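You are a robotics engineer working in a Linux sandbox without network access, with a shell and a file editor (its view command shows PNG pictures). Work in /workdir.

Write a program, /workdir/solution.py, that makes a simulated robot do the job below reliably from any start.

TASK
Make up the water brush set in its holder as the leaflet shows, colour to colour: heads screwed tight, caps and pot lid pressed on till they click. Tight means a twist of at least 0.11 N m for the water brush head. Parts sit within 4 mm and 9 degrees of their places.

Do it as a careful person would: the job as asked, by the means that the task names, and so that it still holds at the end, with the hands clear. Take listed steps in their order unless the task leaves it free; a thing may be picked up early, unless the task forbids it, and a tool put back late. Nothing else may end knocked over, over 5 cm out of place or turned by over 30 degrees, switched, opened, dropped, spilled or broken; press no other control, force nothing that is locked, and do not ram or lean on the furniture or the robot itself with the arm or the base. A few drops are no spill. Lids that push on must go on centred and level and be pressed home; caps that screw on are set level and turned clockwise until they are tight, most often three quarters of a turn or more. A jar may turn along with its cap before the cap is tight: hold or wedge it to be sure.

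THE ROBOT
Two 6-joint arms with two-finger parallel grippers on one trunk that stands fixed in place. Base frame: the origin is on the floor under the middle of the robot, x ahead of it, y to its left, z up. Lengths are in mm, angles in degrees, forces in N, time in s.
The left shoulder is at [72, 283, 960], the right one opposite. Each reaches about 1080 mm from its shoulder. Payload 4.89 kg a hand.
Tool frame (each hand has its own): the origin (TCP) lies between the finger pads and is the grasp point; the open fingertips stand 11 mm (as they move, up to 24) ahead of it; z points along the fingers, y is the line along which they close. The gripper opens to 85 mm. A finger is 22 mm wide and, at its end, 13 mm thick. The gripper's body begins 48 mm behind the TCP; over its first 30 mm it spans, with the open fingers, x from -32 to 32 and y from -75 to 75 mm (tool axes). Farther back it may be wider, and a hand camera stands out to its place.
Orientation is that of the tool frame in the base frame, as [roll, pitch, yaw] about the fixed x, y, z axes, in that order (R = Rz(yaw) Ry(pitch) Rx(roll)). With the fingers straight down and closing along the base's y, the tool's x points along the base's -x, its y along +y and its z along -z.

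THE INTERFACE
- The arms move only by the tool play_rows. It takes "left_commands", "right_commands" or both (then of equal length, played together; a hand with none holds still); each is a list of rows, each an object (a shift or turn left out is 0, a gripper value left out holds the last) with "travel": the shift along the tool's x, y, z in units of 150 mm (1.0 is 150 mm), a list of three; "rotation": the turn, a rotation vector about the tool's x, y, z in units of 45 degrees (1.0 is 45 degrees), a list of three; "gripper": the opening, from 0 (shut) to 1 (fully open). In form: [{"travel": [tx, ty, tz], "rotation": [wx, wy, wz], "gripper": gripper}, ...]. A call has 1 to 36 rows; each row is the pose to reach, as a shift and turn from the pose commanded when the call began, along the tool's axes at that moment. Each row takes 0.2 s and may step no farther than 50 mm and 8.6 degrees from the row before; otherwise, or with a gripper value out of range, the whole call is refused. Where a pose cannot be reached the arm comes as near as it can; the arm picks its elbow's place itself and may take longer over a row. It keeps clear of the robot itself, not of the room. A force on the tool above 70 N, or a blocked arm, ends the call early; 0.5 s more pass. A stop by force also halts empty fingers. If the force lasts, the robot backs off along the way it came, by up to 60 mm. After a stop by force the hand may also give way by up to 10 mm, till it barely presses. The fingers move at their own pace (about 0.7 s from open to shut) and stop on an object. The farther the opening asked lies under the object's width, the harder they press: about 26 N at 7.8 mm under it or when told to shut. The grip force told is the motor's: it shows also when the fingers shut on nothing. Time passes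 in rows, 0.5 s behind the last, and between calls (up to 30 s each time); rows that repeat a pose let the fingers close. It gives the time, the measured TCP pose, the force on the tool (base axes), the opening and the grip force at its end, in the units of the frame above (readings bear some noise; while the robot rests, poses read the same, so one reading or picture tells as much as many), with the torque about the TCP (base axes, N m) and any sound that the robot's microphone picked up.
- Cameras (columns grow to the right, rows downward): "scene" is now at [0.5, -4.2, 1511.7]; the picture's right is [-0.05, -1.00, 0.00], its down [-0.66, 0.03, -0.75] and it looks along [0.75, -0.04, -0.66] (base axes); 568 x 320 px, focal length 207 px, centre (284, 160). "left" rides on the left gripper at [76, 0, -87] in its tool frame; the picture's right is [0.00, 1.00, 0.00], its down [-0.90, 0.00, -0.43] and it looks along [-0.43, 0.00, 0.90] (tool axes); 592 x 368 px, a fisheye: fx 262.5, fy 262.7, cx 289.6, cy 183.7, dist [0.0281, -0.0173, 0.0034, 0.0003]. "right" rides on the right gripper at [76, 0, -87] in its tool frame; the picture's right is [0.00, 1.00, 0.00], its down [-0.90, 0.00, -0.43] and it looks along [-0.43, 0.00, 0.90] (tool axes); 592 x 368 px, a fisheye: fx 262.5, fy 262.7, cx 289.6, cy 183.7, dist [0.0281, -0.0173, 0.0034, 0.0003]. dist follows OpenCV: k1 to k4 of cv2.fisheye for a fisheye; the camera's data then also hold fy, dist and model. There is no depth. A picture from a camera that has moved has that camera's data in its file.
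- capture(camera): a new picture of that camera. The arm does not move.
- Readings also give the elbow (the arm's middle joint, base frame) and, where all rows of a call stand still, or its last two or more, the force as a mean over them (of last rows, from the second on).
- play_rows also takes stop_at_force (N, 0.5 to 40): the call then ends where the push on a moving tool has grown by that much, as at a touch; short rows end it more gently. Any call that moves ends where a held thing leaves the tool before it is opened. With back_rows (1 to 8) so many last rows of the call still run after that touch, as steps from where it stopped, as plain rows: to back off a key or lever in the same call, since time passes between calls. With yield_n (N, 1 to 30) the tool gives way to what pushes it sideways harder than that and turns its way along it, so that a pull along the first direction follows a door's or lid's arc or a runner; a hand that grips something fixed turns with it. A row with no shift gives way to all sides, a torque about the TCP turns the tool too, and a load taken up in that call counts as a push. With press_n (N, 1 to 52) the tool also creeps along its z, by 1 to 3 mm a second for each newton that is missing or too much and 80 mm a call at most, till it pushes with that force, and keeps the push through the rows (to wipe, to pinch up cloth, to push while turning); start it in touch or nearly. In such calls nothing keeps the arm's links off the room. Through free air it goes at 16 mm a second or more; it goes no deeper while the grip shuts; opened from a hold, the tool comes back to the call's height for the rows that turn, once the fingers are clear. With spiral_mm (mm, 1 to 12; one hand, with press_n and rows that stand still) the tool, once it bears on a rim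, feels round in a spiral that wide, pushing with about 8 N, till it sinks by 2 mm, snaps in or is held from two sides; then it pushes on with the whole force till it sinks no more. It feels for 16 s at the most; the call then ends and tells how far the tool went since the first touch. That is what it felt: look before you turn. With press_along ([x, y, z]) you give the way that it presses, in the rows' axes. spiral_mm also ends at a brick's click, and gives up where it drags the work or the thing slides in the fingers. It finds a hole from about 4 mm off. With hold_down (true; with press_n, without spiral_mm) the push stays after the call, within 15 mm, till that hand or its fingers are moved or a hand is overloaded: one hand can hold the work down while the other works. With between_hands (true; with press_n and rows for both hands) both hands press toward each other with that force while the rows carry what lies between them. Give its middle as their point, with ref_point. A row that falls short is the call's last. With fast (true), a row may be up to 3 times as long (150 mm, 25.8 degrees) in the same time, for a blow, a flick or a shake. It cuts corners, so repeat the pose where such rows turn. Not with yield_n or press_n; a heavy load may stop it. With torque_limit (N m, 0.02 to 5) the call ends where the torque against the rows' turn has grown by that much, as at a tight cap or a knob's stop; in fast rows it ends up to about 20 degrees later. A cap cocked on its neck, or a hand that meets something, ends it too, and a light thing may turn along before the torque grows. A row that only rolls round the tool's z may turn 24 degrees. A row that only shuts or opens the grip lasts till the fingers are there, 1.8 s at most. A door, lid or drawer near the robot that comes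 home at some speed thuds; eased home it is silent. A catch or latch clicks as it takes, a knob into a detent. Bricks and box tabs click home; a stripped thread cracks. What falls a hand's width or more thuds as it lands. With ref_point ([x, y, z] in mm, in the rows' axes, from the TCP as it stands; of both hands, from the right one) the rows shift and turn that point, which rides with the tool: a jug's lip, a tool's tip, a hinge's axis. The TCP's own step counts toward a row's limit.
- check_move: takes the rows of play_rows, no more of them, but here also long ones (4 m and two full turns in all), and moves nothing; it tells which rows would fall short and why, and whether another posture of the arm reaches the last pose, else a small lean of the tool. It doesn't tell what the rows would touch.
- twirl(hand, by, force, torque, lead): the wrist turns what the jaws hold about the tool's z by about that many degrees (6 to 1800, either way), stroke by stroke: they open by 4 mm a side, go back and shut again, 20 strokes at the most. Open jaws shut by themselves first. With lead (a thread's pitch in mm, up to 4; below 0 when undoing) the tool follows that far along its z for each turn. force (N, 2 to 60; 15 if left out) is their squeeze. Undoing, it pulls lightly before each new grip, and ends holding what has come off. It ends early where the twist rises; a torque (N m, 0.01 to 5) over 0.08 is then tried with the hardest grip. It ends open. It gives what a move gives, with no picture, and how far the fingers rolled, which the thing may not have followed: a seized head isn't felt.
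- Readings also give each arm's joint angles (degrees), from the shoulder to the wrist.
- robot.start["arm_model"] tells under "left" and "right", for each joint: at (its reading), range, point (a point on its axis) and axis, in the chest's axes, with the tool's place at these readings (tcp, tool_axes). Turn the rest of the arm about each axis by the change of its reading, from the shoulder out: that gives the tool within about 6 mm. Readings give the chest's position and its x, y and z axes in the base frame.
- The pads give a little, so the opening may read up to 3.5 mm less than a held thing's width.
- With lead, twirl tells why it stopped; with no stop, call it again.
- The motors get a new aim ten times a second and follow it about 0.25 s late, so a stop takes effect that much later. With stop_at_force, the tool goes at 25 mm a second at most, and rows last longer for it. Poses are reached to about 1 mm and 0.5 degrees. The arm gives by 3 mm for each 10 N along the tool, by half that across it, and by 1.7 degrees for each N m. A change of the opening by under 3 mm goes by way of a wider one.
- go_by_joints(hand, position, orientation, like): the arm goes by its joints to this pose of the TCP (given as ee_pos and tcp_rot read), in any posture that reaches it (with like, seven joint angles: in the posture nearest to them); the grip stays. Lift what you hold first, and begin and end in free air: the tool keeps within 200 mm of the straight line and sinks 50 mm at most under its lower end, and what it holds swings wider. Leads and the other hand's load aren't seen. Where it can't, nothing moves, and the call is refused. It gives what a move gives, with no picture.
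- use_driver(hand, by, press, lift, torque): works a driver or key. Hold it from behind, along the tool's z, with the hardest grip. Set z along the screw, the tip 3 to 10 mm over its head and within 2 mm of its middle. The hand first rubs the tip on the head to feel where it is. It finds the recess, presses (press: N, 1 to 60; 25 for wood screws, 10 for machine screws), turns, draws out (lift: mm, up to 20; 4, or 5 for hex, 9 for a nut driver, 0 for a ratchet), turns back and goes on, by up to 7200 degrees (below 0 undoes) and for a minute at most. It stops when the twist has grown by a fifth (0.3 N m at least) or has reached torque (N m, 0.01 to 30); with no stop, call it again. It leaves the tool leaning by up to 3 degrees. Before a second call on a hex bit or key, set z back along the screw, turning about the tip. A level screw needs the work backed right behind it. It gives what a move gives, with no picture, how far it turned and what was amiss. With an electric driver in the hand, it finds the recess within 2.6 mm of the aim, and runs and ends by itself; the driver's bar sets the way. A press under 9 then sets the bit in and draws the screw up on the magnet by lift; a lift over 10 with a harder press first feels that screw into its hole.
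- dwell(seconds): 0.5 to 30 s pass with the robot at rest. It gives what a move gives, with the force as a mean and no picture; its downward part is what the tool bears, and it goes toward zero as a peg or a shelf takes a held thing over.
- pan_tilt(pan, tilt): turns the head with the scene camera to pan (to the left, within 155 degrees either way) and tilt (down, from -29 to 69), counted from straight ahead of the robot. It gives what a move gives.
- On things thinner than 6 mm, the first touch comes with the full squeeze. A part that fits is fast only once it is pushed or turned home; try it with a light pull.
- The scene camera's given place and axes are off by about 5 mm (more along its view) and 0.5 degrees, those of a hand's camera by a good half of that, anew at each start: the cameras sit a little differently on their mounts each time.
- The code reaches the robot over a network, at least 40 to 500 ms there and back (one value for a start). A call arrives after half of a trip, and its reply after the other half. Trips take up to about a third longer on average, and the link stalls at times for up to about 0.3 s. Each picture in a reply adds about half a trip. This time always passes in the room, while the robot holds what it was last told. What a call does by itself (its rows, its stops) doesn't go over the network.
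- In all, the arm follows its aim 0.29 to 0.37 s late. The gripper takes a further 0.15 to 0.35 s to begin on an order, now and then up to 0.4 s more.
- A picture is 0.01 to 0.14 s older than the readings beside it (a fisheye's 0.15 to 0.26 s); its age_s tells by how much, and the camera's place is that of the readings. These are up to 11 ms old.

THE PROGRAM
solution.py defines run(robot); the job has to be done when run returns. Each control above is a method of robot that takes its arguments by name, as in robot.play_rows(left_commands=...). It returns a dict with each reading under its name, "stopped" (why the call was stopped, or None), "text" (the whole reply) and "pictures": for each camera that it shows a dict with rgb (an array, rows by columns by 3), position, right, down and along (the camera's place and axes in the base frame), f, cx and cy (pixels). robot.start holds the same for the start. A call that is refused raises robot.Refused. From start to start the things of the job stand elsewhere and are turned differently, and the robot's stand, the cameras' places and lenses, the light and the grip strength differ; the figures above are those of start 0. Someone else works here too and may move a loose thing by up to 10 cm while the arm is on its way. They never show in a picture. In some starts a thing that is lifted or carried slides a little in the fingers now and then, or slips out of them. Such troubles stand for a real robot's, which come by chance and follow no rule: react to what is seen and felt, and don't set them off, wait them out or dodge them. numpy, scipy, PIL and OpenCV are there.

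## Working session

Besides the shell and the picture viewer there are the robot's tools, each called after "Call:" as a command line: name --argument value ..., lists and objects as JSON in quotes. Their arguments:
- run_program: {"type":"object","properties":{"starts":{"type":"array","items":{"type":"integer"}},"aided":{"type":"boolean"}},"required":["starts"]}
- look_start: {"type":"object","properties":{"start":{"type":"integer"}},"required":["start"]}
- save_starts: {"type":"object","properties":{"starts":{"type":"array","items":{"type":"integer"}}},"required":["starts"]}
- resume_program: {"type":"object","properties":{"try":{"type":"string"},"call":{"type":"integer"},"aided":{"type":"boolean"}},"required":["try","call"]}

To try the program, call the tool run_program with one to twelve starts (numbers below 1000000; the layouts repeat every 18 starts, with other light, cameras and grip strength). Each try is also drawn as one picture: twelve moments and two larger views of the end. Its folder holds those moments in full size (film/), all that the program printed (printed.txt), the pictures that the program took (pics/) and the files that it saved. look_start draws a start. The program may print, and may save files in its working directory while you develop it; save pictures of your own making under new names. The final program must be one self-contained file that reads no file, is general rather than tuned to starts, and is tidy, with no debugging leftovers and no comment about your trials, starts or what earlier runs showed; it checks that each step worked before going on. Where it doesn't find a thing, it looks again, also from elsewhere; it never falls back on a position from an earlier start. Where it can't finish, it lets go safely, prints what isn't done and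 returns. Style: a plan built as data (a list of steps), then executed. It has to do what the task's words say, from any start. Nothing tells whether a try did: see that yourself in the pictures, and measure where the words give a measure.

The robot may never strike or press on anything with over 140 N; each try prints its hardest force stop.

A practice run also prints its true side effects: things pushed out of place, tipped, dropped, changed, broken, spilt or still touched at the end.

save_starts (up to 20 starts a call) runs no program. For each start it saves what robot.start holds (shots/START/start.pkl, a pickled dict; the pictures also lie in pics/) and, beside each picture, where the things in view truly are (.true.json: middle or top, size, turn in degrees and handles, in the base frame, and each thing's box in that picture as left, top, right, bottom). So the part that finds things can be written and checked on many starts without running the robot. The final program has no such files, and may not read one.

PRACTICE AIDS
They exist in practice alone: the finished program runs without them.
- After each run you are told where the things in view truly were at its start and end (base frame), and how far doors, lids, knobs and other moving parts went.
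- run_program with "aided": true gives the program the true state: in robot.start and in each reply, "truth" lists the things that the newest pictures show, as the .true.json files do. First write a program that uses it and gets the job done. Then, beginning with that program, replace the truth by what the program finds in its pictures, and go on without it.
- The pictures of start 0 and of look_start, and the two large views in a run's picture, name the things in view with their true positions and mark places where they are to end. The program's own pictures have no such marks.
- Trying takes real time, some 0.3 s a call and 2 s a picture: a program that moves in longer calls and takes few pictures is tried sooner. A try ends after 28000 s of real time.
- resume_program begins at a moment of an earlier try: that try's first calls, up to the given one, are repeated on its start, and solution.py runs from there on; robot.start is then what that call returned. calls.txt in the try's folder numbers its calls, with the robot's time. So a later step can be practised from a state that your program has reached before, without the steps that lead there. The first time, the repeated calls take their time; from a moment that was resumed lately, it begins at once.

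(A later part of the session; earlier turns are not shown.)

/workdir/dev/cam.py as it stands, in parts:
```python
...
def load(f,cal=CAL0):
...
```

```bash
cd /workdir && ls -la . src dev runs | head -120 && cat src/a_core.py
```

```text
.:
total 44
drwxr-xr-x  8 agent agent  4096 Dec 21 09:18 .
drwxr-xr-x 22 root  root   4096 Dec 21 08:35 ..
drwxr-xr-x  2 agent agent  4096 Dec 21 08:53 dev
drwxr-xr-x  2 agent agent  4096 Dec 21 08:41 pics
drwxr-xr-x 26 agent agent  4096 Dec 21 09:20 runs
drwxr-xr-x 20 agent agent  4096 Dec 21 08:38 shots
-rw-r--r--  1 agent agent 10593 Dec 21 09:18 solution.py
drwxr-xr-x  2 agent agent  4096 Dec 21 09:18 src
drwxr-xr-x  3 agent agent  4096 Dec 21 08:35 start0

dev:
total 28
drwxr-xr-x 2 agent agent 4096 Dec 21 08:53 .
drwxr-xr-x 8 agent agent 4096 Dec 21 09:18 ..
-rw-r--r-- 1 agent agent 2911 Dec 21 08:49 ba.py
-rw-r--r-- 1 agent agent 1402 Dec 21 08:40 base0.py
-rw-r--r-- 1 agent agent 3806 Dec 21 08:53 base1.py
-rw-r--r-- 1 agent agent 2099 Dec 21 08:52 cam.py
-rw-r--r-- 1 agent agent  333 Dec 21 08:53 mont.py

runs:
total 104
drwxr-xr-x 26 agent agent 4096 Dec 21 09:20 .
drwxr-xr-x  8 agent agent 4096 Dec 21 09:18 ..
drwxr-xr-x  3 agent agent 4096 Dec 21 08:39 002_start1
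drwxr-xr-x  4 agent agent 4096 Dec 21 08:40 003_start0
drwxr-xr-x  4 agent agent 4096 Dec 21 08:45 004_start0
drwxr-xr-x  4 agent agent 4096 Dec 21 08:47 005_start0
drwxr-xr-x  4 agent agent 4096 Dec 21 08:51 006_start0
drwxr-xr-x  4 agent agent 4096 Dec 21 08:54 007_start0
drwxr-xr-x  4 agent agent 4096 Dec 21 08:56 008_start0
drwxr-xr-x  4 agent agent 4096 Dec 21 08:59 009_start0
drwxr-xr-x  4 agent agent 4096 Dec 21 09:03 010_start0
drwxr-xr-x  4 agent agent 4096 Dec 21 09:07 011_start0
drwxr-xr-x  4 agent agent 4096 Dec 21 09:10 012_start0
drwxr-xr-x  4 agent agent 4096 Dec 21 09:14 013_start0
drwxr-xr-x  4 agent agent 4096 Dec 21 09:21 014_start1
drwxr-xr-x  4 agent agent 4096 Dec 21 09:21 014_start12
drwxr-xr-x  4 agent agent 4096 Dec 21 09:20 014_start13
drwxr-xr-x  4 agent agent 4096 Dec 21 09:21 014_start14
drwxr-xr-x  4 agent agent 4096 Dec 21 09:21 014_start15
drwxr-xr-x  4 agent agent 4096 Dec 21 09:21 014_start2
drwxr-xr-x  4 agent agent 4096 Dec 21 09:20 014_start3
drwxr-xr-x  4 agent agent 4096 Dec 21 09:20 014_start4
drwxr-xr-x  4 agent agent 4096 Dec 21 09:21 014_start5
drwxr-xr-x  4 agent agent 4096 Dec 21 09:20 014_start6
drwxr-xr-x  4 agent agent 4096 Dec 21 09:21 014_start8
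drwxr-xr-x  4 agent agent 4096 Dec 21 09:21 014_start9

src:
total 20
drwxr-xr-x 2 agent agent 4096 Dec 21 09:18 .
drwxr-xr-x 8 agent agent 4096 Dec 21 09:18 ..
-rw-r--r-- 1 agent agent 9381 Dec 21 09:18 a_core.py
"""Makes up the water brush set: barrels, heads, caps, pot and lid, in the leaflet's order.

Lengths are in mm, angles in degrees, forces in N and torques in N m. A pose is a 4 x 4 matrix.
A part's own z runs from its foot to its top.
"""
from dataclasses import dataclass
from functools import lru_cache
from itertools import product

import cv2
import numpy as np
from scipy.optimize import least_squares
from scipy.spatial.transform import Rotation


class Setback(Exception):
    """A step did not work; it may work after a fresh look."""


# ---------------------------------------------------------------- geometry

X, Y, Z = np.eye(3)
DOWN = np.diag([-1.0, 1.0, -1.0])


def vec(*values):
    return np.array(values, float)


def unit(v):
    return v / np.maximum(np.linalg.norm(v, axis=-1, keepdims=True), 1e-9)


def turn(axis_angle):
    return cv2.Rodrigues(np.radians(axis_angle))[0]


def turn_of(rotation):
    return Rotation.from_matrix(rotation).as_rotvec(degrees=True)


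def pose(position=(0, 0, 0), rotation=np.eye(3)):
    matrix = np.eye(4)
    matrix[:3, :3], matrix[:3, 3] = rotation, position
    return matrix


def inverse(p):
    return pose(-p[:3, :3].T @ p[:3, 3], p[:3, :3].T)


def carry(p, points):
    """The points of a frame at pose p, in the outer frame."""
    return np.asarray(points, float) @ p[:3, :3].T + p[:3, 3]


def shifted(p, offset):
    return pose(p[:3, 3] + offset, p[:3, :3])


def swung(p, centre, angle):
    """Pose p turned about the vertical through centre."""
    rotation = turn(angle * Z)
    return pose(centre - rotation @ centre, rotation) @ p


def bearing(v):
    return np.degrees(np.arctan2(v[1], v[0]))


def toward(heading):
    return vec(np.cos(np.radians(heading)), np.sin(np.radians(heading)), 0)


def attitude(heading, lean, camera_up=False):
    """Fingers down, then leant to point towards heading; they close on a level line."""
    return turn(heading * Z) @ turn(-lean * Y) @ DOWN @ turn(180.0 * camera_up * Z)


def lean_and_twist(rotation):
    axis = np.cross(-Z, rotation[:, 2])
    lean = unit(axis) * np.degrees(np.arctan2(np.linalg.norm(axis), -rotation[2, 2]))
    return lean, bearing((turn(-lean) @ rotation @ DOWN)[:, 0])


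def box_corners(low, high):
    return np.array(list(product(*zip(low, high))), float)


# ---------------------------------------------------------------- the hands

FULL_GAP = 85.0
PAD_HALF_WIDTH = 11.0


def fingertip(gap):
    """How far the fingertips stand ahead of the TCP at this opening."""
    return np.sqrt(57.15 ** 2 - (gap / 2 - 6) ** 2) - 33


def hand_boxes(gap):
    """The hand's solid parts as boxes (low corner, high corner) in the tool frame."""
    half, tip = gap / 2, fingertip(gap)
    finger = [((-11, half, tip - 38), (11, half + 7, tip)),
              ((-10, half + 7, tip - 38), (10, half + 13, tip - 6)),
              ((-13, half, tip - 56), (13, half + 16, tip - 36)),
              ((-11, half + 16, tip - 56), (11, half + 33, tip - 42)),
              ((-19, min(half, 8), -80), (19, half + 14, tip - 56)),
              ((-13, 60, -92), (13, 76, -34))]
    mirrored = [((a[0], -b[1], a[2]), (b[0], -a[1], b[2])) for a, b in finger]
    body = [((-32, -38, -98), (32, 38, -48)), ((-38, -38, -200), (38, 38, -98)),
            ((-56, -19, -121), (-30, 19, -80)), ((38, -13, -124), (97, 13, -80))]
    return finger + mirrored + body


@lru_cache(None)
def hand_skin(gap):
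    """Points all over the hand's surface, closer together near the fingertips."""
    points = []
    for low, high in hand_boxes(gap):
        pitch = 4.0 if high[2] > -33 else 9.0
        grid = np.array(list(product(*(np.linspace(a, b, int((b - a) / pitch) + 2)
                                       for a, b in zip(low, high)))))
        points.append(grid[(np.isclose(grid, low) | np.isclose(grid, high)).any(1)])
    return np.vstack(points)


def pinch(point, heading, lean, width, camera_up=False):
    """The tool pose that puts the lowest edge of the pads on either side of point."""
    corner = attitude(heading, lean) @ vec(PAD_HALF_WIDTH, 0, fingertip(width))
    return pose(point - corner, attitude(heading, lean, camera_up))


class Arm:
    """One arm: its readings, its reach and its moves."""

    MAX_ROWS, ROW_TURN = 36, 7.5
    MAX_ROLL, ELBOW_SPARE, WRIST_SPARE = 168.0, 8.0, 25.0

    def __init__(self, robot, name):
        self.robot, self.name, self.reply = robot, name, robot.start
        self.sounds = ""
        model = robot.start["arm_model"][name]
        chest = vec(*robot.start["chest position"])
        point, axis = np.array(model["point"]) + chest, np.array(model["axis"])
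        tcp, across = model["tcp"] + chest, axis[1]
        wrist = point[5] + (tcp - point[5]) @ axis[5] * axis[5]
        self.root = vec(*point[0, :2], point[1, 2])
        self.sideways = (wrist - point[0]) @ across
        self.hand_length = np.linalg.norm(tcp - wrist)
        self.wrist_length = np.linalg.norm(wrist - point[5])
        self.span = sum(np.linalg.norm(np.cross(point[b] - point[a], across))
                        for a, b in ((1, 3), (3, 4)))
        self.rest = pose(self.root + vec(500, 0, 40), DOWN)

    def reading(self, what):
        return self.reply[f"{self.name}_{what}"]

    @property
    def pose(self):
        rotation = Rotation.from_euler("xyz", self.reading("tcp_rot"), degrees=True)
        return pose(self.reading("ee_pos"), rotation.as_matrix())

    @property
    def gap(self):
        return self.reading("finger_gap")

    def posture(self, p):
        """The arm's bearing, its spare reach, its wrist's bend and its roll at tool pose p."""
        wrist = p[:3, 3] - self.hand_length * p[:3, 2] - self.root
        angle = bearing(wrist) - np.degrees(np.arcsin(self.sideways / np.hypot(*wrist[:2])))
        link = np.cross(p[:3, 2], toward(angle + 90))
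        bend = np.degrees(np.arcsin(min(np.linalg.norm(link), 1)))
        link = unit(link)
        joint = wrist - self.wrist_length * link
        spare = self.span - np.hypot(joint @ toward(angle), joint[2])
        roll = np.degrees(np.arctan2(np.cross(p[:3, 0], link) @ p[:3, 2], -link @ p[:3, 0]))
        return angle, spare, bend, roll

    def reaches(self, *poses):
        return all(spare > self.ELBOW_SPARE and bend > self.WRIST_SPARE and abs(roll) < self.MAX_ROLL
                   for _, spare, bend, roll in map(self.posture, poses))

    def within_reach(self, p):
        """Pose p, drawn in towards the shoulder as far as needed."""
        while self.posture(p)[1] < 3 * self.ELBOW_SPARE:
            p = shifted(p, -5 * toward(bearing(p[:3, 3] - self.root)))
        return p

    def line(self, start, goal, step):
        """Poses from start to goal, rolling the way that the wrist's range allows."""
        (lean0, twist0), (lean1, twist1) = lean_and_twist(start[:3, :3]), lean_and_twist(goal[:3, :3])
        before, after = self.posture(start), self.posture(goal)
        wanted = after[0] - before[0] - after[3] + before[3]
        twist = wanted + (twist1 - twist0 - wanted + 180) % 360 - 180
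        travel = goal[:3, 3] - start[:3, 3]
        swing = np.linalg.norm(lean1 - lean0) + abs(twist)
        count = int(max(np.linalg.norm(travel) / step, swing / self.ROW_TURN)) + 1
        paces = np.ones(count) if count < 3 else np.r_[0.5, np.ones(count - 1), 0.5]
        return [pose(start[:3, 3] + t * travel,
                     turn(lean0 + t * (lean1 - lean0)) @ turn((twist0 + t * twist) * Z) @ DOWN)
                for t in np.cumsum(paces) / paces.sum()]

    def note(self, reply):
        self.reply = reply
        self.sounds += " " + str(reply.get("heard", ""))
        return reply["stopped"]

    def play(self, poses, gap=None, **options):
        """Runs through the poses. Gives the reason if the move ended early."""
        for first in range(0, len(poses), self.MAX_ROWS):
            here = inverse(self.pose)
            rows = [{"travel": (step[:3, 3] / 150).tolist(), "rotation": (turn_of(step[:3, :3]) / 45).tolist()}
                    for step in (here @ p for p in poses[first:first + self.MAX_ROWS])]
            if gap is not None:
                rows[0]["gripper"] = gap / FULL_GAP
            stopped = self.note(self.robot.play_rows(**{f"{self.name}_commands": rows}, **options))
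            if stopped:
                return stopped
        return None

    def move(self, goal, step=40.0, gap=None, settle=0):
        stopped = self.play(self.line(self.pose, goal, step) + [goal] * settle, gap)
        if stopped:
            raise Setback(f"the {self.name} arm was stopped: {stopped}")

    def trim(self, goal, point, tolerance=0.3):
        """Repeats a small move until this point of the tool frame is where goal puts it."""
        for _ in range(4):
            miss = carry(self.pose, point) - carry(goal, point)
            if np.linalg.norm(miss * (1, 1, 0.6)) < tolerance:
                return
            self.move(goal, step=10.0)

    def feel(self, goal, force, step):
        """Moves towards goal until something pushes back. Tells whether something did."""
        return bool(self.play(self.line(self.pose, goal, step), stop_at_force=force))

    def grip(self, gap):
        self.note(self.robot.play_rows(**{f"{self.name}_commands": [{"gripper": gap / FULL_GAP}] * 2}))

    def wait(self):
        self.note(self.robot.dwell(seconds=0.5))
```

```bash
cd /workdir && cat dev/cam.py dev/ba.py dev/mont.py && tail -n 90 solution.py
```

```text
import numpy as np, cv2, pickle
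def proj(p,X):
    X=np.asarray(X,float)-p['position']
    R=np.array([p['right'],p['down'],p['along']])
    c=X@R.T
    if 'dist' not in p:
        return np.stack([p['f']*c[...,0]/c[...,2]+p['cx'],p['f']*c[...,1]/c[...,2]+p['cy']],-1)
    r=np.hypot(c[...,0],c[...,1]); t=np.arctan2(r,c[...,2]); k=p['dist']; t2=t*t
    d=t*(1+t2*(k[0]+t2*(k[1]+t2*(k[2]+t2*k[3]))))/np.maximum(r,1e-9)
    return np.stack([p['f']*c[...,0]*d+p['cx'],p['fy']*c[...,1]*d+p['cy']],-1)
def ortho(p,x0,x1,y0,y1,z,s=3):
    xs=np.arange(x1,x0,-1/s); ys=np.arange(y1,y0,-1/s)
    X,Y=np.meshgrid(xs,ys,indexing='ij')
    uv=proj(p,np.stack([X,Y,np.full_like(X,z)],-1)).astype(np.float32)
    return cv2.remap(p['rgb'],uv[...,0],uv[...,1],cv2.INTER_CUBIC)
from scipy.spatial.transform import Rotation as Rot
CAL0={'right':np.array([-1.98,-0.14,3.27,0.19,0.1,0]),'left':np.array([-0.72,-0.4,-3.06,0.24,0.2,0])}
def load(f,cal=CAL0):
    d=pickle.load(open(f,'rb')); h=d['cam']; c=cal[h]
    p=dict(d['pic'])
    R=Rot.from_euler('xyz',d['last'][h+'_tcp_rot'],degrees=True).as_matrix()
    p['position']=np.array(d['last'][h+'_ee_pos'])+R@[76.3,0,-86.5]
    C=np.array([[0,1,0],[-.9026,0,-.4304],[-.4304,0,.9026]])@R.T
    p['position']=p['position']+c[:3]@C
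    p['right'],p['down'],p['along']=Rot.from_rotvec(c[3:6],degrees=True).as_matrix()@C
    p['d']=d
    return p
def plane(p,o,ex,ey,xr,yr,s,grid=5):
    Y,X=np.meshgrid(np.arange(yr[1],yr[0],-1/s),np.arange(xr[0],xr[1],1/s),indexing='ij')
    uv=proj(p,np.array(o)+X[...,None]*ex+Y[...,None]*ey).astype(np.float32)
    im=cv2.remap(p['rgb'],uv[...,0],uv[...,1],cv2.INTER_CUBIC)
    if grid:
      for y in range(-100,200,grid):
        if y%(2*grid)==0: cv2.putText(im,str(y),(0,int((yr[1]-y)*s)+3),0,.35,(255,0,255))
        for x in range(-100,101,grid): cv2.circle(im,(int((x-xr[0])*s),int((yr[1]-y)*s)),1,(255,0,255) if x else (0,255,255),-1)
    return im
def side(p,o,xr,yr,s,grid=5):
    v=np.array(o,float)-p['position']; v[2]=0; v/=np.linalg.norm(v)
    return plane(p,o,np.cross(v,[0,0,1]),np.array([0,0,1.]),xr,yr,s,grid)
import sys; sys.path.insert(0,'dev')
from cam import *
from scipy.spatial.transform import Rotation as Rot
from scipy.optimize import least_squares
from scipy.ndimage import map_coordinates
run=sys.argv[1]
def model(q):
    x,y,z,yaw,pitch,lx,lw,ll,sw,sl,rx,ry,rr=q
    P=[];N=[];K=[]
    def rect(cx,cy,a,b,k):
        for sgn in(-1,1):
            for t in np.linspace(-.7,.7,7): P.append([cx+sgn*a/2,cy+t*b/2]);N.append([sgn,0]);K.append(k)
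            for t in np.linspace(-.55,.55,4): P.append([cx+t*a/2,cy+sgn*b/2]);N.append([0,sgn]);K.append(k)
    for i in(-1,0,1): rect(lx,i*pitch,lw,ll,0); rect(0,i*pitch,sw,sl,1)
    for a in np.arange(0,6.28,.2): P.append([rx+rr*np.cos(a),ry+rr*np.sin(a)]);N.append([np.cos(a),np.sin(a)]);K.append(2)
    R=Rot.from_euler('z',yaw,degrees=True).as_matrix()
    P=np.c_[P,np.zeros(len(P))]@R.T+[x,y,z]; N=np.c_[N,np.zeros(len(N))]@R.T
    return P,N,np.array(K)
def cam(d,h,c,mode):
    p=dict(d['pic'])
    if mode=='tcp':
        R=Rot.from_euler('xyz',d['last'][h+'_tcp_rot'],degrees=True).as_matrix()
        p['position']=np.array(d['last'][h+'_ee_pos'])+R@[76.3,0,-86.5]
        C=np.array([[0,1,0],[-.9026,0,-.4304],[-.4304,0,.9026]])@R.T
    else: C=np.array([p['right'],p['down'],p['along']])
    p['position']=p['position']+c[:3]@C
    C=Rot.from_rotvec(c[3:6],degrees=True).as_matrix()@C
    p['right'],p['down'],p['along']=C
    if len(c)>6: p['f']=p['f']*(1+c[6]/100);p['fy']=p['fy']*(1+c[6]/100);p['cx']=p['cx']+c[7];p['cy']=p['cy']+c[8]
    return p
def edges(p,P,N,w):
    u=proj(p,P); T=np.cross(N,[0,0,1]); t=proj(p,P+T*.5)-u; n=np.c_[t[:,1],-t[:,0]]; n/=np.linalg.norm(n,axis=1)[:,None]
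    n*=np.sign(((proj(p,P+N*.5)-u)*n).sum(1))[:,None]
    s=np.arange(-w,w+.01,.25); uv=u[:,None]+n[:,None]*s[None,:,None]
    im=cv2.remap(p['rgb'].astype(np.float32),uv[...,0].astype(np.float32),uv[...,1].astype(np.float32),cv2.INTER_LINEAR)
    a=im[:,:3].mean(1);b=im[:,-3:].mean(1);d=a-b
    f=((im-b[:,None])*d[:,None]).sum(2)/np.maximum((d*d).sum(1),1)[:,None]
    e=-w+np.trapezoid(np.clip(f,0,1),s,axis=1)
    ok=(np.linalg.norm(d,axis=1)>35)&(b[:,0]>b[:,2]*1.5)&(b[:,0]>90)&(b[:,1]>b[:,0]*.55)
    return u+n*e[:,None],n,ok
for h in('right','left'):
  D=[pickle.load(open(f'{run}/{h[0]}{i}.pkl','rb')) for i in range(13)]
  for mode,nc in(('tcp',6),('cam',6),('cam',9)):
    q=np.r_[890,-18,776,0,45,-24,16,30,14,19,-2,-110,23,np.zeros(nc)].astype(float)
    for w in(7,6,4,3,3):
        P,N,K=model(q[:13]); E=[edges(cam(d,h,q[13:],mode),P,N,w) for d in D]
        def res(q,split=False):
            P,N,K=model(q[:13])
            r=[(((proj(cam(d,h,q[13:],mode),P)-e)*n).sum(1))[ok] for d,(e,n,ok) in zip(D,E)]
            return r if split else np.concatenate(r)
        q=least_squares(res,q,loss='soft_l1',f_scale=.3).x
    print(h,mode,np.round(q[:13],2),np.round(q[13:],2),'\n  ',np.round([1.48*np.median(np.abs(r)) for r in res(q,True)],2))
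import sys
from PIL import Image, ImageDraw
d=sys.argv[1]; names=sys.argv[2:]
n=len(names); W=Image.new('RGB',(592*min(3,n),368*((n+2)//3)))
for i,x in enumerate(names):
    im=Image.open(f'{d}/{x}.png').rotate(180); ImageDraw.Draw(im).text((3,3),x,fill=(255,0,255)); W.paste(im,(592*(i%3),368*(i//3)))
W.save('/workdir/pics/t.png')
        link = unit(link)
        joint = wrist - self.wrist_length * link
        spare = self.span - np.hypot(joint @ toward(angle), joint[2])
        roll = np.degrees(np.arctan2(np.cross(p[:3, 0], link) @ p[:3, 2], -link @ p[:3, 0]))
        return angle, spare, bend, roll

    def reaches(self, *poses):
        return all(spare > self.ELBOW_SPARE and bend > self.WRIST_SPARE and abs(roll) < self.MAX_ROLL
                   for _, spare, bend, roll in map(self.posture, poses))

    def within_reach(self, p):
        """Pose p, drawn in towards the shoulder as far as needed."""
        while self.posture(p)[1] < 3 * self.ELBOW_SPARE:
            p = shifted(p, -5 * toward(bearing(p[:3, 3] - self.root)))
        return p

    def line(self, start, goal, step):
        """Poses from start to goal, rolling the way that the wrist's range allows."""
        (lean0, twist0), (lean1, twist1) = lean_and_twist(start[:3, :3]), lean_and_twist(goal[:3, :3])
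        before, after = self.posture(start), self.posture(goal)
        wanted = after[0] - before[0] - after[3] + before[3]
        twist = wanted + (twist1 - twist0 - wanted + 180) % 360 - 180
        travel = goal[:3, 3] - start[:3, 3]
        swing = np.linalg.norm(lean1 - lean0) + abs(twist)
        count = int(max(np.linalg.norm(travel) / step, swing / self.ROW_TURN)) + 1
        paces = np.ones(count) if count < 3 else np.r_[0.5, np.ones(count - 1), 0.5]
        return [pose(start[:3, 3] + t * travel,
                     turn(lean0 + t * (lean1 - lean0)) @ turn((twist0 + t * twist) * Z) @ DOWN)
                for t in np.cumsum(paces) / paces.sum()]

    def note(self, reply):
        self.reply = reply
        self.sounds += " " + str(reply.get("heard", ""))
        return reply["stopped"]

    def play(self, poses, gap=None, **options):
        """Runs through the poses. Gives the reason if the move ended early."""
        for first in range(0, len(poses), self.MAX_ROWS):
            here = inverse(self.pose)
            rows = [{"travel": (step[:3, 3] / 150).tolist(), "rotation": (turn_of(step[:3, :3]) / 45).tolist()}
                    for step in (here @ p for p in poses[first:first + self.MAX_ROWS])]
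            if gap is not None:
                rows[0]["gripper"] = gap / FULL_GAP
            stopped = self.note(self.robot.play_rows(**{f"{self.name}_commands": rows}, **options))
            if stopped:
                return stopped
        return None

    def move(self, goal, step=40.0, gap=None, settle=0):
        stopped = self.play(self.line(self.pose, goal, step) + [goal] * settle, gap)
        if stopped:
            raise Setback(f"the {self.name} arm was stopped: {stopped}")

    def trim(self, goal, point, tolerance=0.3):
        """Repeats a small move until this point of the tool frame is where goal puts it."""
        for _ in range(4):
            miss = carry(self.pose, point) - carry(goal, point)
            if np.linalg.norm(miss * (1, 1, 0.6)) < tolerance:
                return
            self.move(goal, step=10.0)

    def feel(self, goal, force, step):
        """Moves towards goal until something pushes back. Tells whether something did."""
        return bool(self.play(self.line(self.pose, goal, step), stop_at_force=force))

    def grip(self, gap):
        self.note(self.robot.play_rows(**{f"{self.name}_commands": [{"gripper": gap / FULL_GAP}] * 2}))

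    def wait(self):
        self.note(self.robot.dwell(seconds=0.5))
import pickle
def run(robot):
    arms={n:Arm(robot,n) for n in('left','right')}
    data=[]
    def snap(a,tag):
        o=robot.capture(camera=a.name); data.append(dict(tag=tag,cam=a.name,pic=o['pictures'][a.name],tool=a.pose,gap=a.gap,truth=o.get('truth')))
    L,R=arms['left'],arms['right']
    L.move(L.rest)
    R.move(pose((700,-20,1000),attitude(0,20)),settle=3); snap(R,'lookout')
    T=[t for t in data[0]['truth'] if t['name'] in('notched board','thick brush','thin brush')]
    nb=[t for t in T if t['name']=='notched board']
    H=vec(*nb[0]['centre'])+vec(93,-325,0) if nb else vec(890,-20,0); H[2]=776
    V={'right':[((-130,-200,130),0,5),((-90,-190,130),-80,0),((-60,-80,90),50,42),((-70,-50,110),85,0),((-90,-20,110),0,8)],
       'left':[((-130,290,130),0,5),((-90,200,130),80,0),((-60,10,90),-50,42),((-70,0,110),-85,0),((-130,130,130),0,5),((-60,-20,100),20,12)]}
    for a in (R,L):
        for off,hd,ln in V[a.name]:
            a.move(a.within_reach(pose(H+off,attitude(hd,ln))),settle=3); snap(a,'survey')
        a.move(a.rest)
    pickle.dump(data,open('data.pkl','wb'))
    print(H,[(t['centre'],t['yaw'],t['size']) for d in data for t in d['truth'] if 'leaflet' in t['name']][:1])
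```

```bash
cd /workdir && cat > dev/mont2.py <<'E'
import sys,pickle,numpy as np
from PIL import Image, ImageDraw
D=pickle.load(open(sys.argv[1],'rb')); idx=[int(a) for a in sys.argv[2:]] or range(len(D))
n=len(idx); W=Image.new('RGB',(592*min(3,n),368*((n+2)//3)))
for k,i in enumerate(idx):
    d=D[i]; im=Image.fromarray(d['pic']['rgb']).rotate(180); ImageDraw.Draw(im).text((3,3),f"{i} {d['tag']} {d['cam']}",fill=(255,0,255)); W.paste(im,(592*(k%3),368*(k//3)))
W.save('/workdir/pics/t.png')
E
python dev/mont2.py runs/014_start9/data.pkl; cat dev/base1.py
```

```text
import numpy as np, pickle, time, json
from scipy.spatial.transform import Rotation as Rot
from PIL import Image
A=lambda *v: np.array(v,float)
UP=A(0,0,1)
def Rof(rpy): return Rot.from_euler('xyz',rpy,degrees=True).as_matrix()
DOWN=np.diag([-1.,1,-1])
def rot(v): return Rot.from_rotvec(v,degrees=True).as_matrix()
def Rz(a): return rot([0,0,a])
def Ry(a): return rot([0,a,0])
def Rx(a): return rot([a,0,0])
def att(heading,lean,flip=False): return Rz(heading)@Ry(-lean)@DOWN@Rz(180 if flip else 0)
def ik(h,p,R):
    side=1 if h=='right' else -1
    w=p-242*R[:,2]-A(60,-420*side,960)
    th=np.arctan2(w[1],w[0])-np.arcsin(134*side/np.hypot(w[0],w[1]))
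    n=A(-np.sin(th),np.cos(th),0); r=A(np.cos(th),np.sin(th),0)
    u=np.cross(R[:,2],n);u/=np.linalg.norm(u)
    w1=w-100*u; d=np.hypot(w1@r,w1[2])
    el=np.degrees(np.arccos(np.clip((d*d-425**2-392**2)/(2*425*392),-1,1)))
    roll=np.degrees(np.arctan2(np.cross(-u,R[:,0])@R[:,2],-u@R[:,0]))
    return np.degrees(th),d,el,roll
def split(R):
    ax=np.cross(-UP,R[:,2]); s=np.linalg.norm(ax); v=ax/max(s,1e-9)*np.degrees(np.arctan2(s,-R[2,2]))
    Q=rot(v).T@R@DOWN
    return v,np.degrees(np.arctan2(Q[1,0],Q[0,0]))
class B:
    def __init__(s,robot):
        s.r=robot; s.last=robot.start
    def pose(s,h): return np.array(s.last[h+'_ee_pos'],float),Rof(s.last[h+'_tcp_rot'])
    def play(s,h,poses,g=None,**kw):
        while poses:
            p0,R0=s.pose(h); rows=[]
            for p,R in poses[:36]:
                row={'travel':list(R0.T@(p-p0)/150),'rotation':list(Rot.from_matrix(R0.T@R).as_rotvec(degrees=True)/45)}
                if g is not None: row['gripper']=g/85
                rows.append(row)
            poses=poses[36:]
            s.last=s.r.play_rows(**{h+'_commands':rows},**kw)
        return s.last
    def move(s,h,p,R=None,g=None,step=35,fine=False,**kw):
        p0,R0=s.pose(h); p=np.array(p,float)
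        if R is None: R=R0
        v0,a0=split(R0); v1,a1=split(R)
        i0,i1=ik(h,p0,R0),ik(h,p,R)
        want=-(i1[3]-i0[3])+(i1[0]-i0[0])
        a1+=360*round((want-(a1-a0))/360)
        n=int(max(1,np.ceil(np.linalg.norm(p-p0)/step),np.ceil((np.linalg.norm(v1-v0)+abs(a1-a0))/7.5)))
        s.play(h,[(p0+(p-p0)*t,rot(v0+(v1-v0)*t)@Rz(a0+(a1-a0)*t)@DOWN) for t in np.arange(1,n+1)/n]+([(p,R)]*2 if fine else []),g,**kw)
        if fine: s.play(h,[(p,R)]*2)
        return s.last
    def shift(s,h,d,**kw):
        return s.move(h,s.pose(h)[0]+d,**kw)
    def grip(s,h,g):
        s.last=s.r.play_rows(**{h+'_commands':[{'gripper':g/85}]*2}); return s.last[h+'_finger_gap']
    def pr(s,h,t=''):
        L=s.last; ex={k:v for k,v in L.items() if not k.startswith(('left_','right_','chest','head pan','text','truth','pictures','time','stopped','right joints','left joints'))}
        print(t,'t',L['time'],*[L.get(h+k) for k in('_ee_pos','_tcp_rot','_wrist_force','_moment','_finger_gap','_gripper_force')],L['stopped'],ex or '')
    def snap(s,cam,name=None,show=None):
        o=s.r.capture(camera=cam)
        p=o['pictures'][cam]
        if name:
            Image.fromarray(p['rgb']).save(name+'.png')
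            pickle.dump({'cam':cam,'pic':p,'last':{k:v for k,v in s.last.items() if k!='pictures'},'truth':o.get('truth')},open(name+'.pkl','wb'))
        s.truth=o.get('truth')
        if show:
            for t in s.truth:
                if show in t['name'] and t['foot_top_z'][1]>753: print('   ',name,{k:v for k,v in t.items() if k not in('box','size')})
        return p
def tip(g): return -33+np.sqrt(57.15**2-(g/2-6)**2)
def hd(a): return A(np.cos(np.radians(a)),np.sin(np.radians(a)),0)
def lean_tcp(pt,heading,lean,g=16,fwd=0):
    """TCP so that the pad's lowest corner is at pt - fwd along heading"""
    R=att(heading,lean); return np.array(pt,float)-fwd*hd(heading)-R@A(11,0,tip(g)) 
```

View /workdir/pics/t.png

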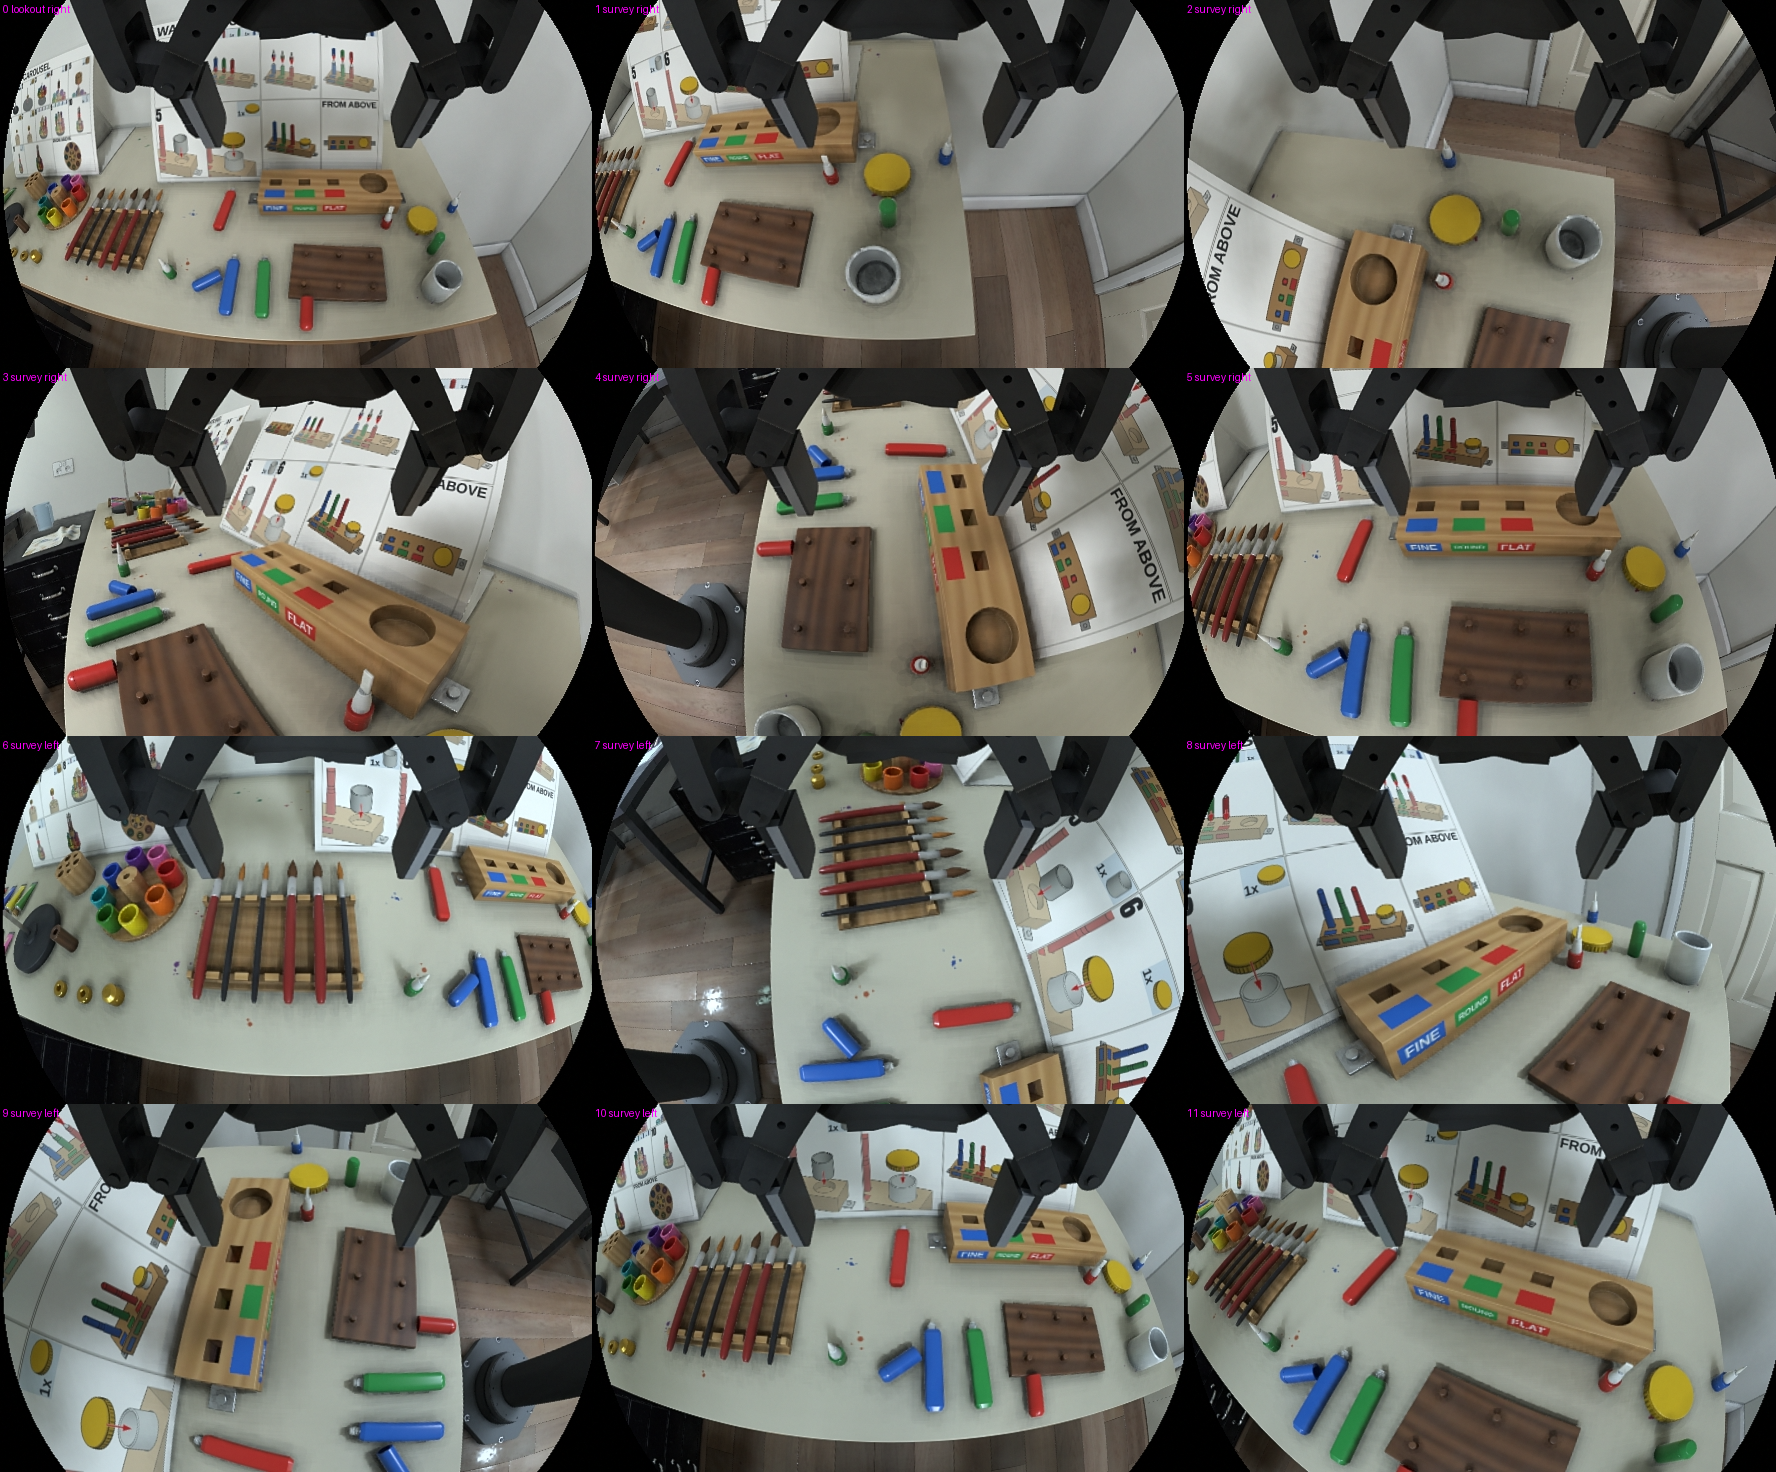

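```bash
cd /workdir && cat > dev/mont3.py <<'E'
import sys,pickle,numpy as np,glob
from PIL import Image, ImageDraw
i=int(sys.argv[1]); S=[1,2,3,4,5,6,8,9,12,13,14,15]
W=Image.new('RGB',(592*3,368*4))
for k,s in enumerate(S):
    d=pickle.load(open(f'runs/014_start{s}/data.pkl','rb'))[i]; im=Image.fromarray(d['pic']['rgb']).rotate(180); ImageDraw.Draw(im).text((3,3),f"{s}",fill=(255,0,255)); W.paste(im,(592*(k%3),368*(k//3)))
W.save('/workdir/pics/t.png')
E
python dev/mont3.py 5
```

```text
(no output)
```

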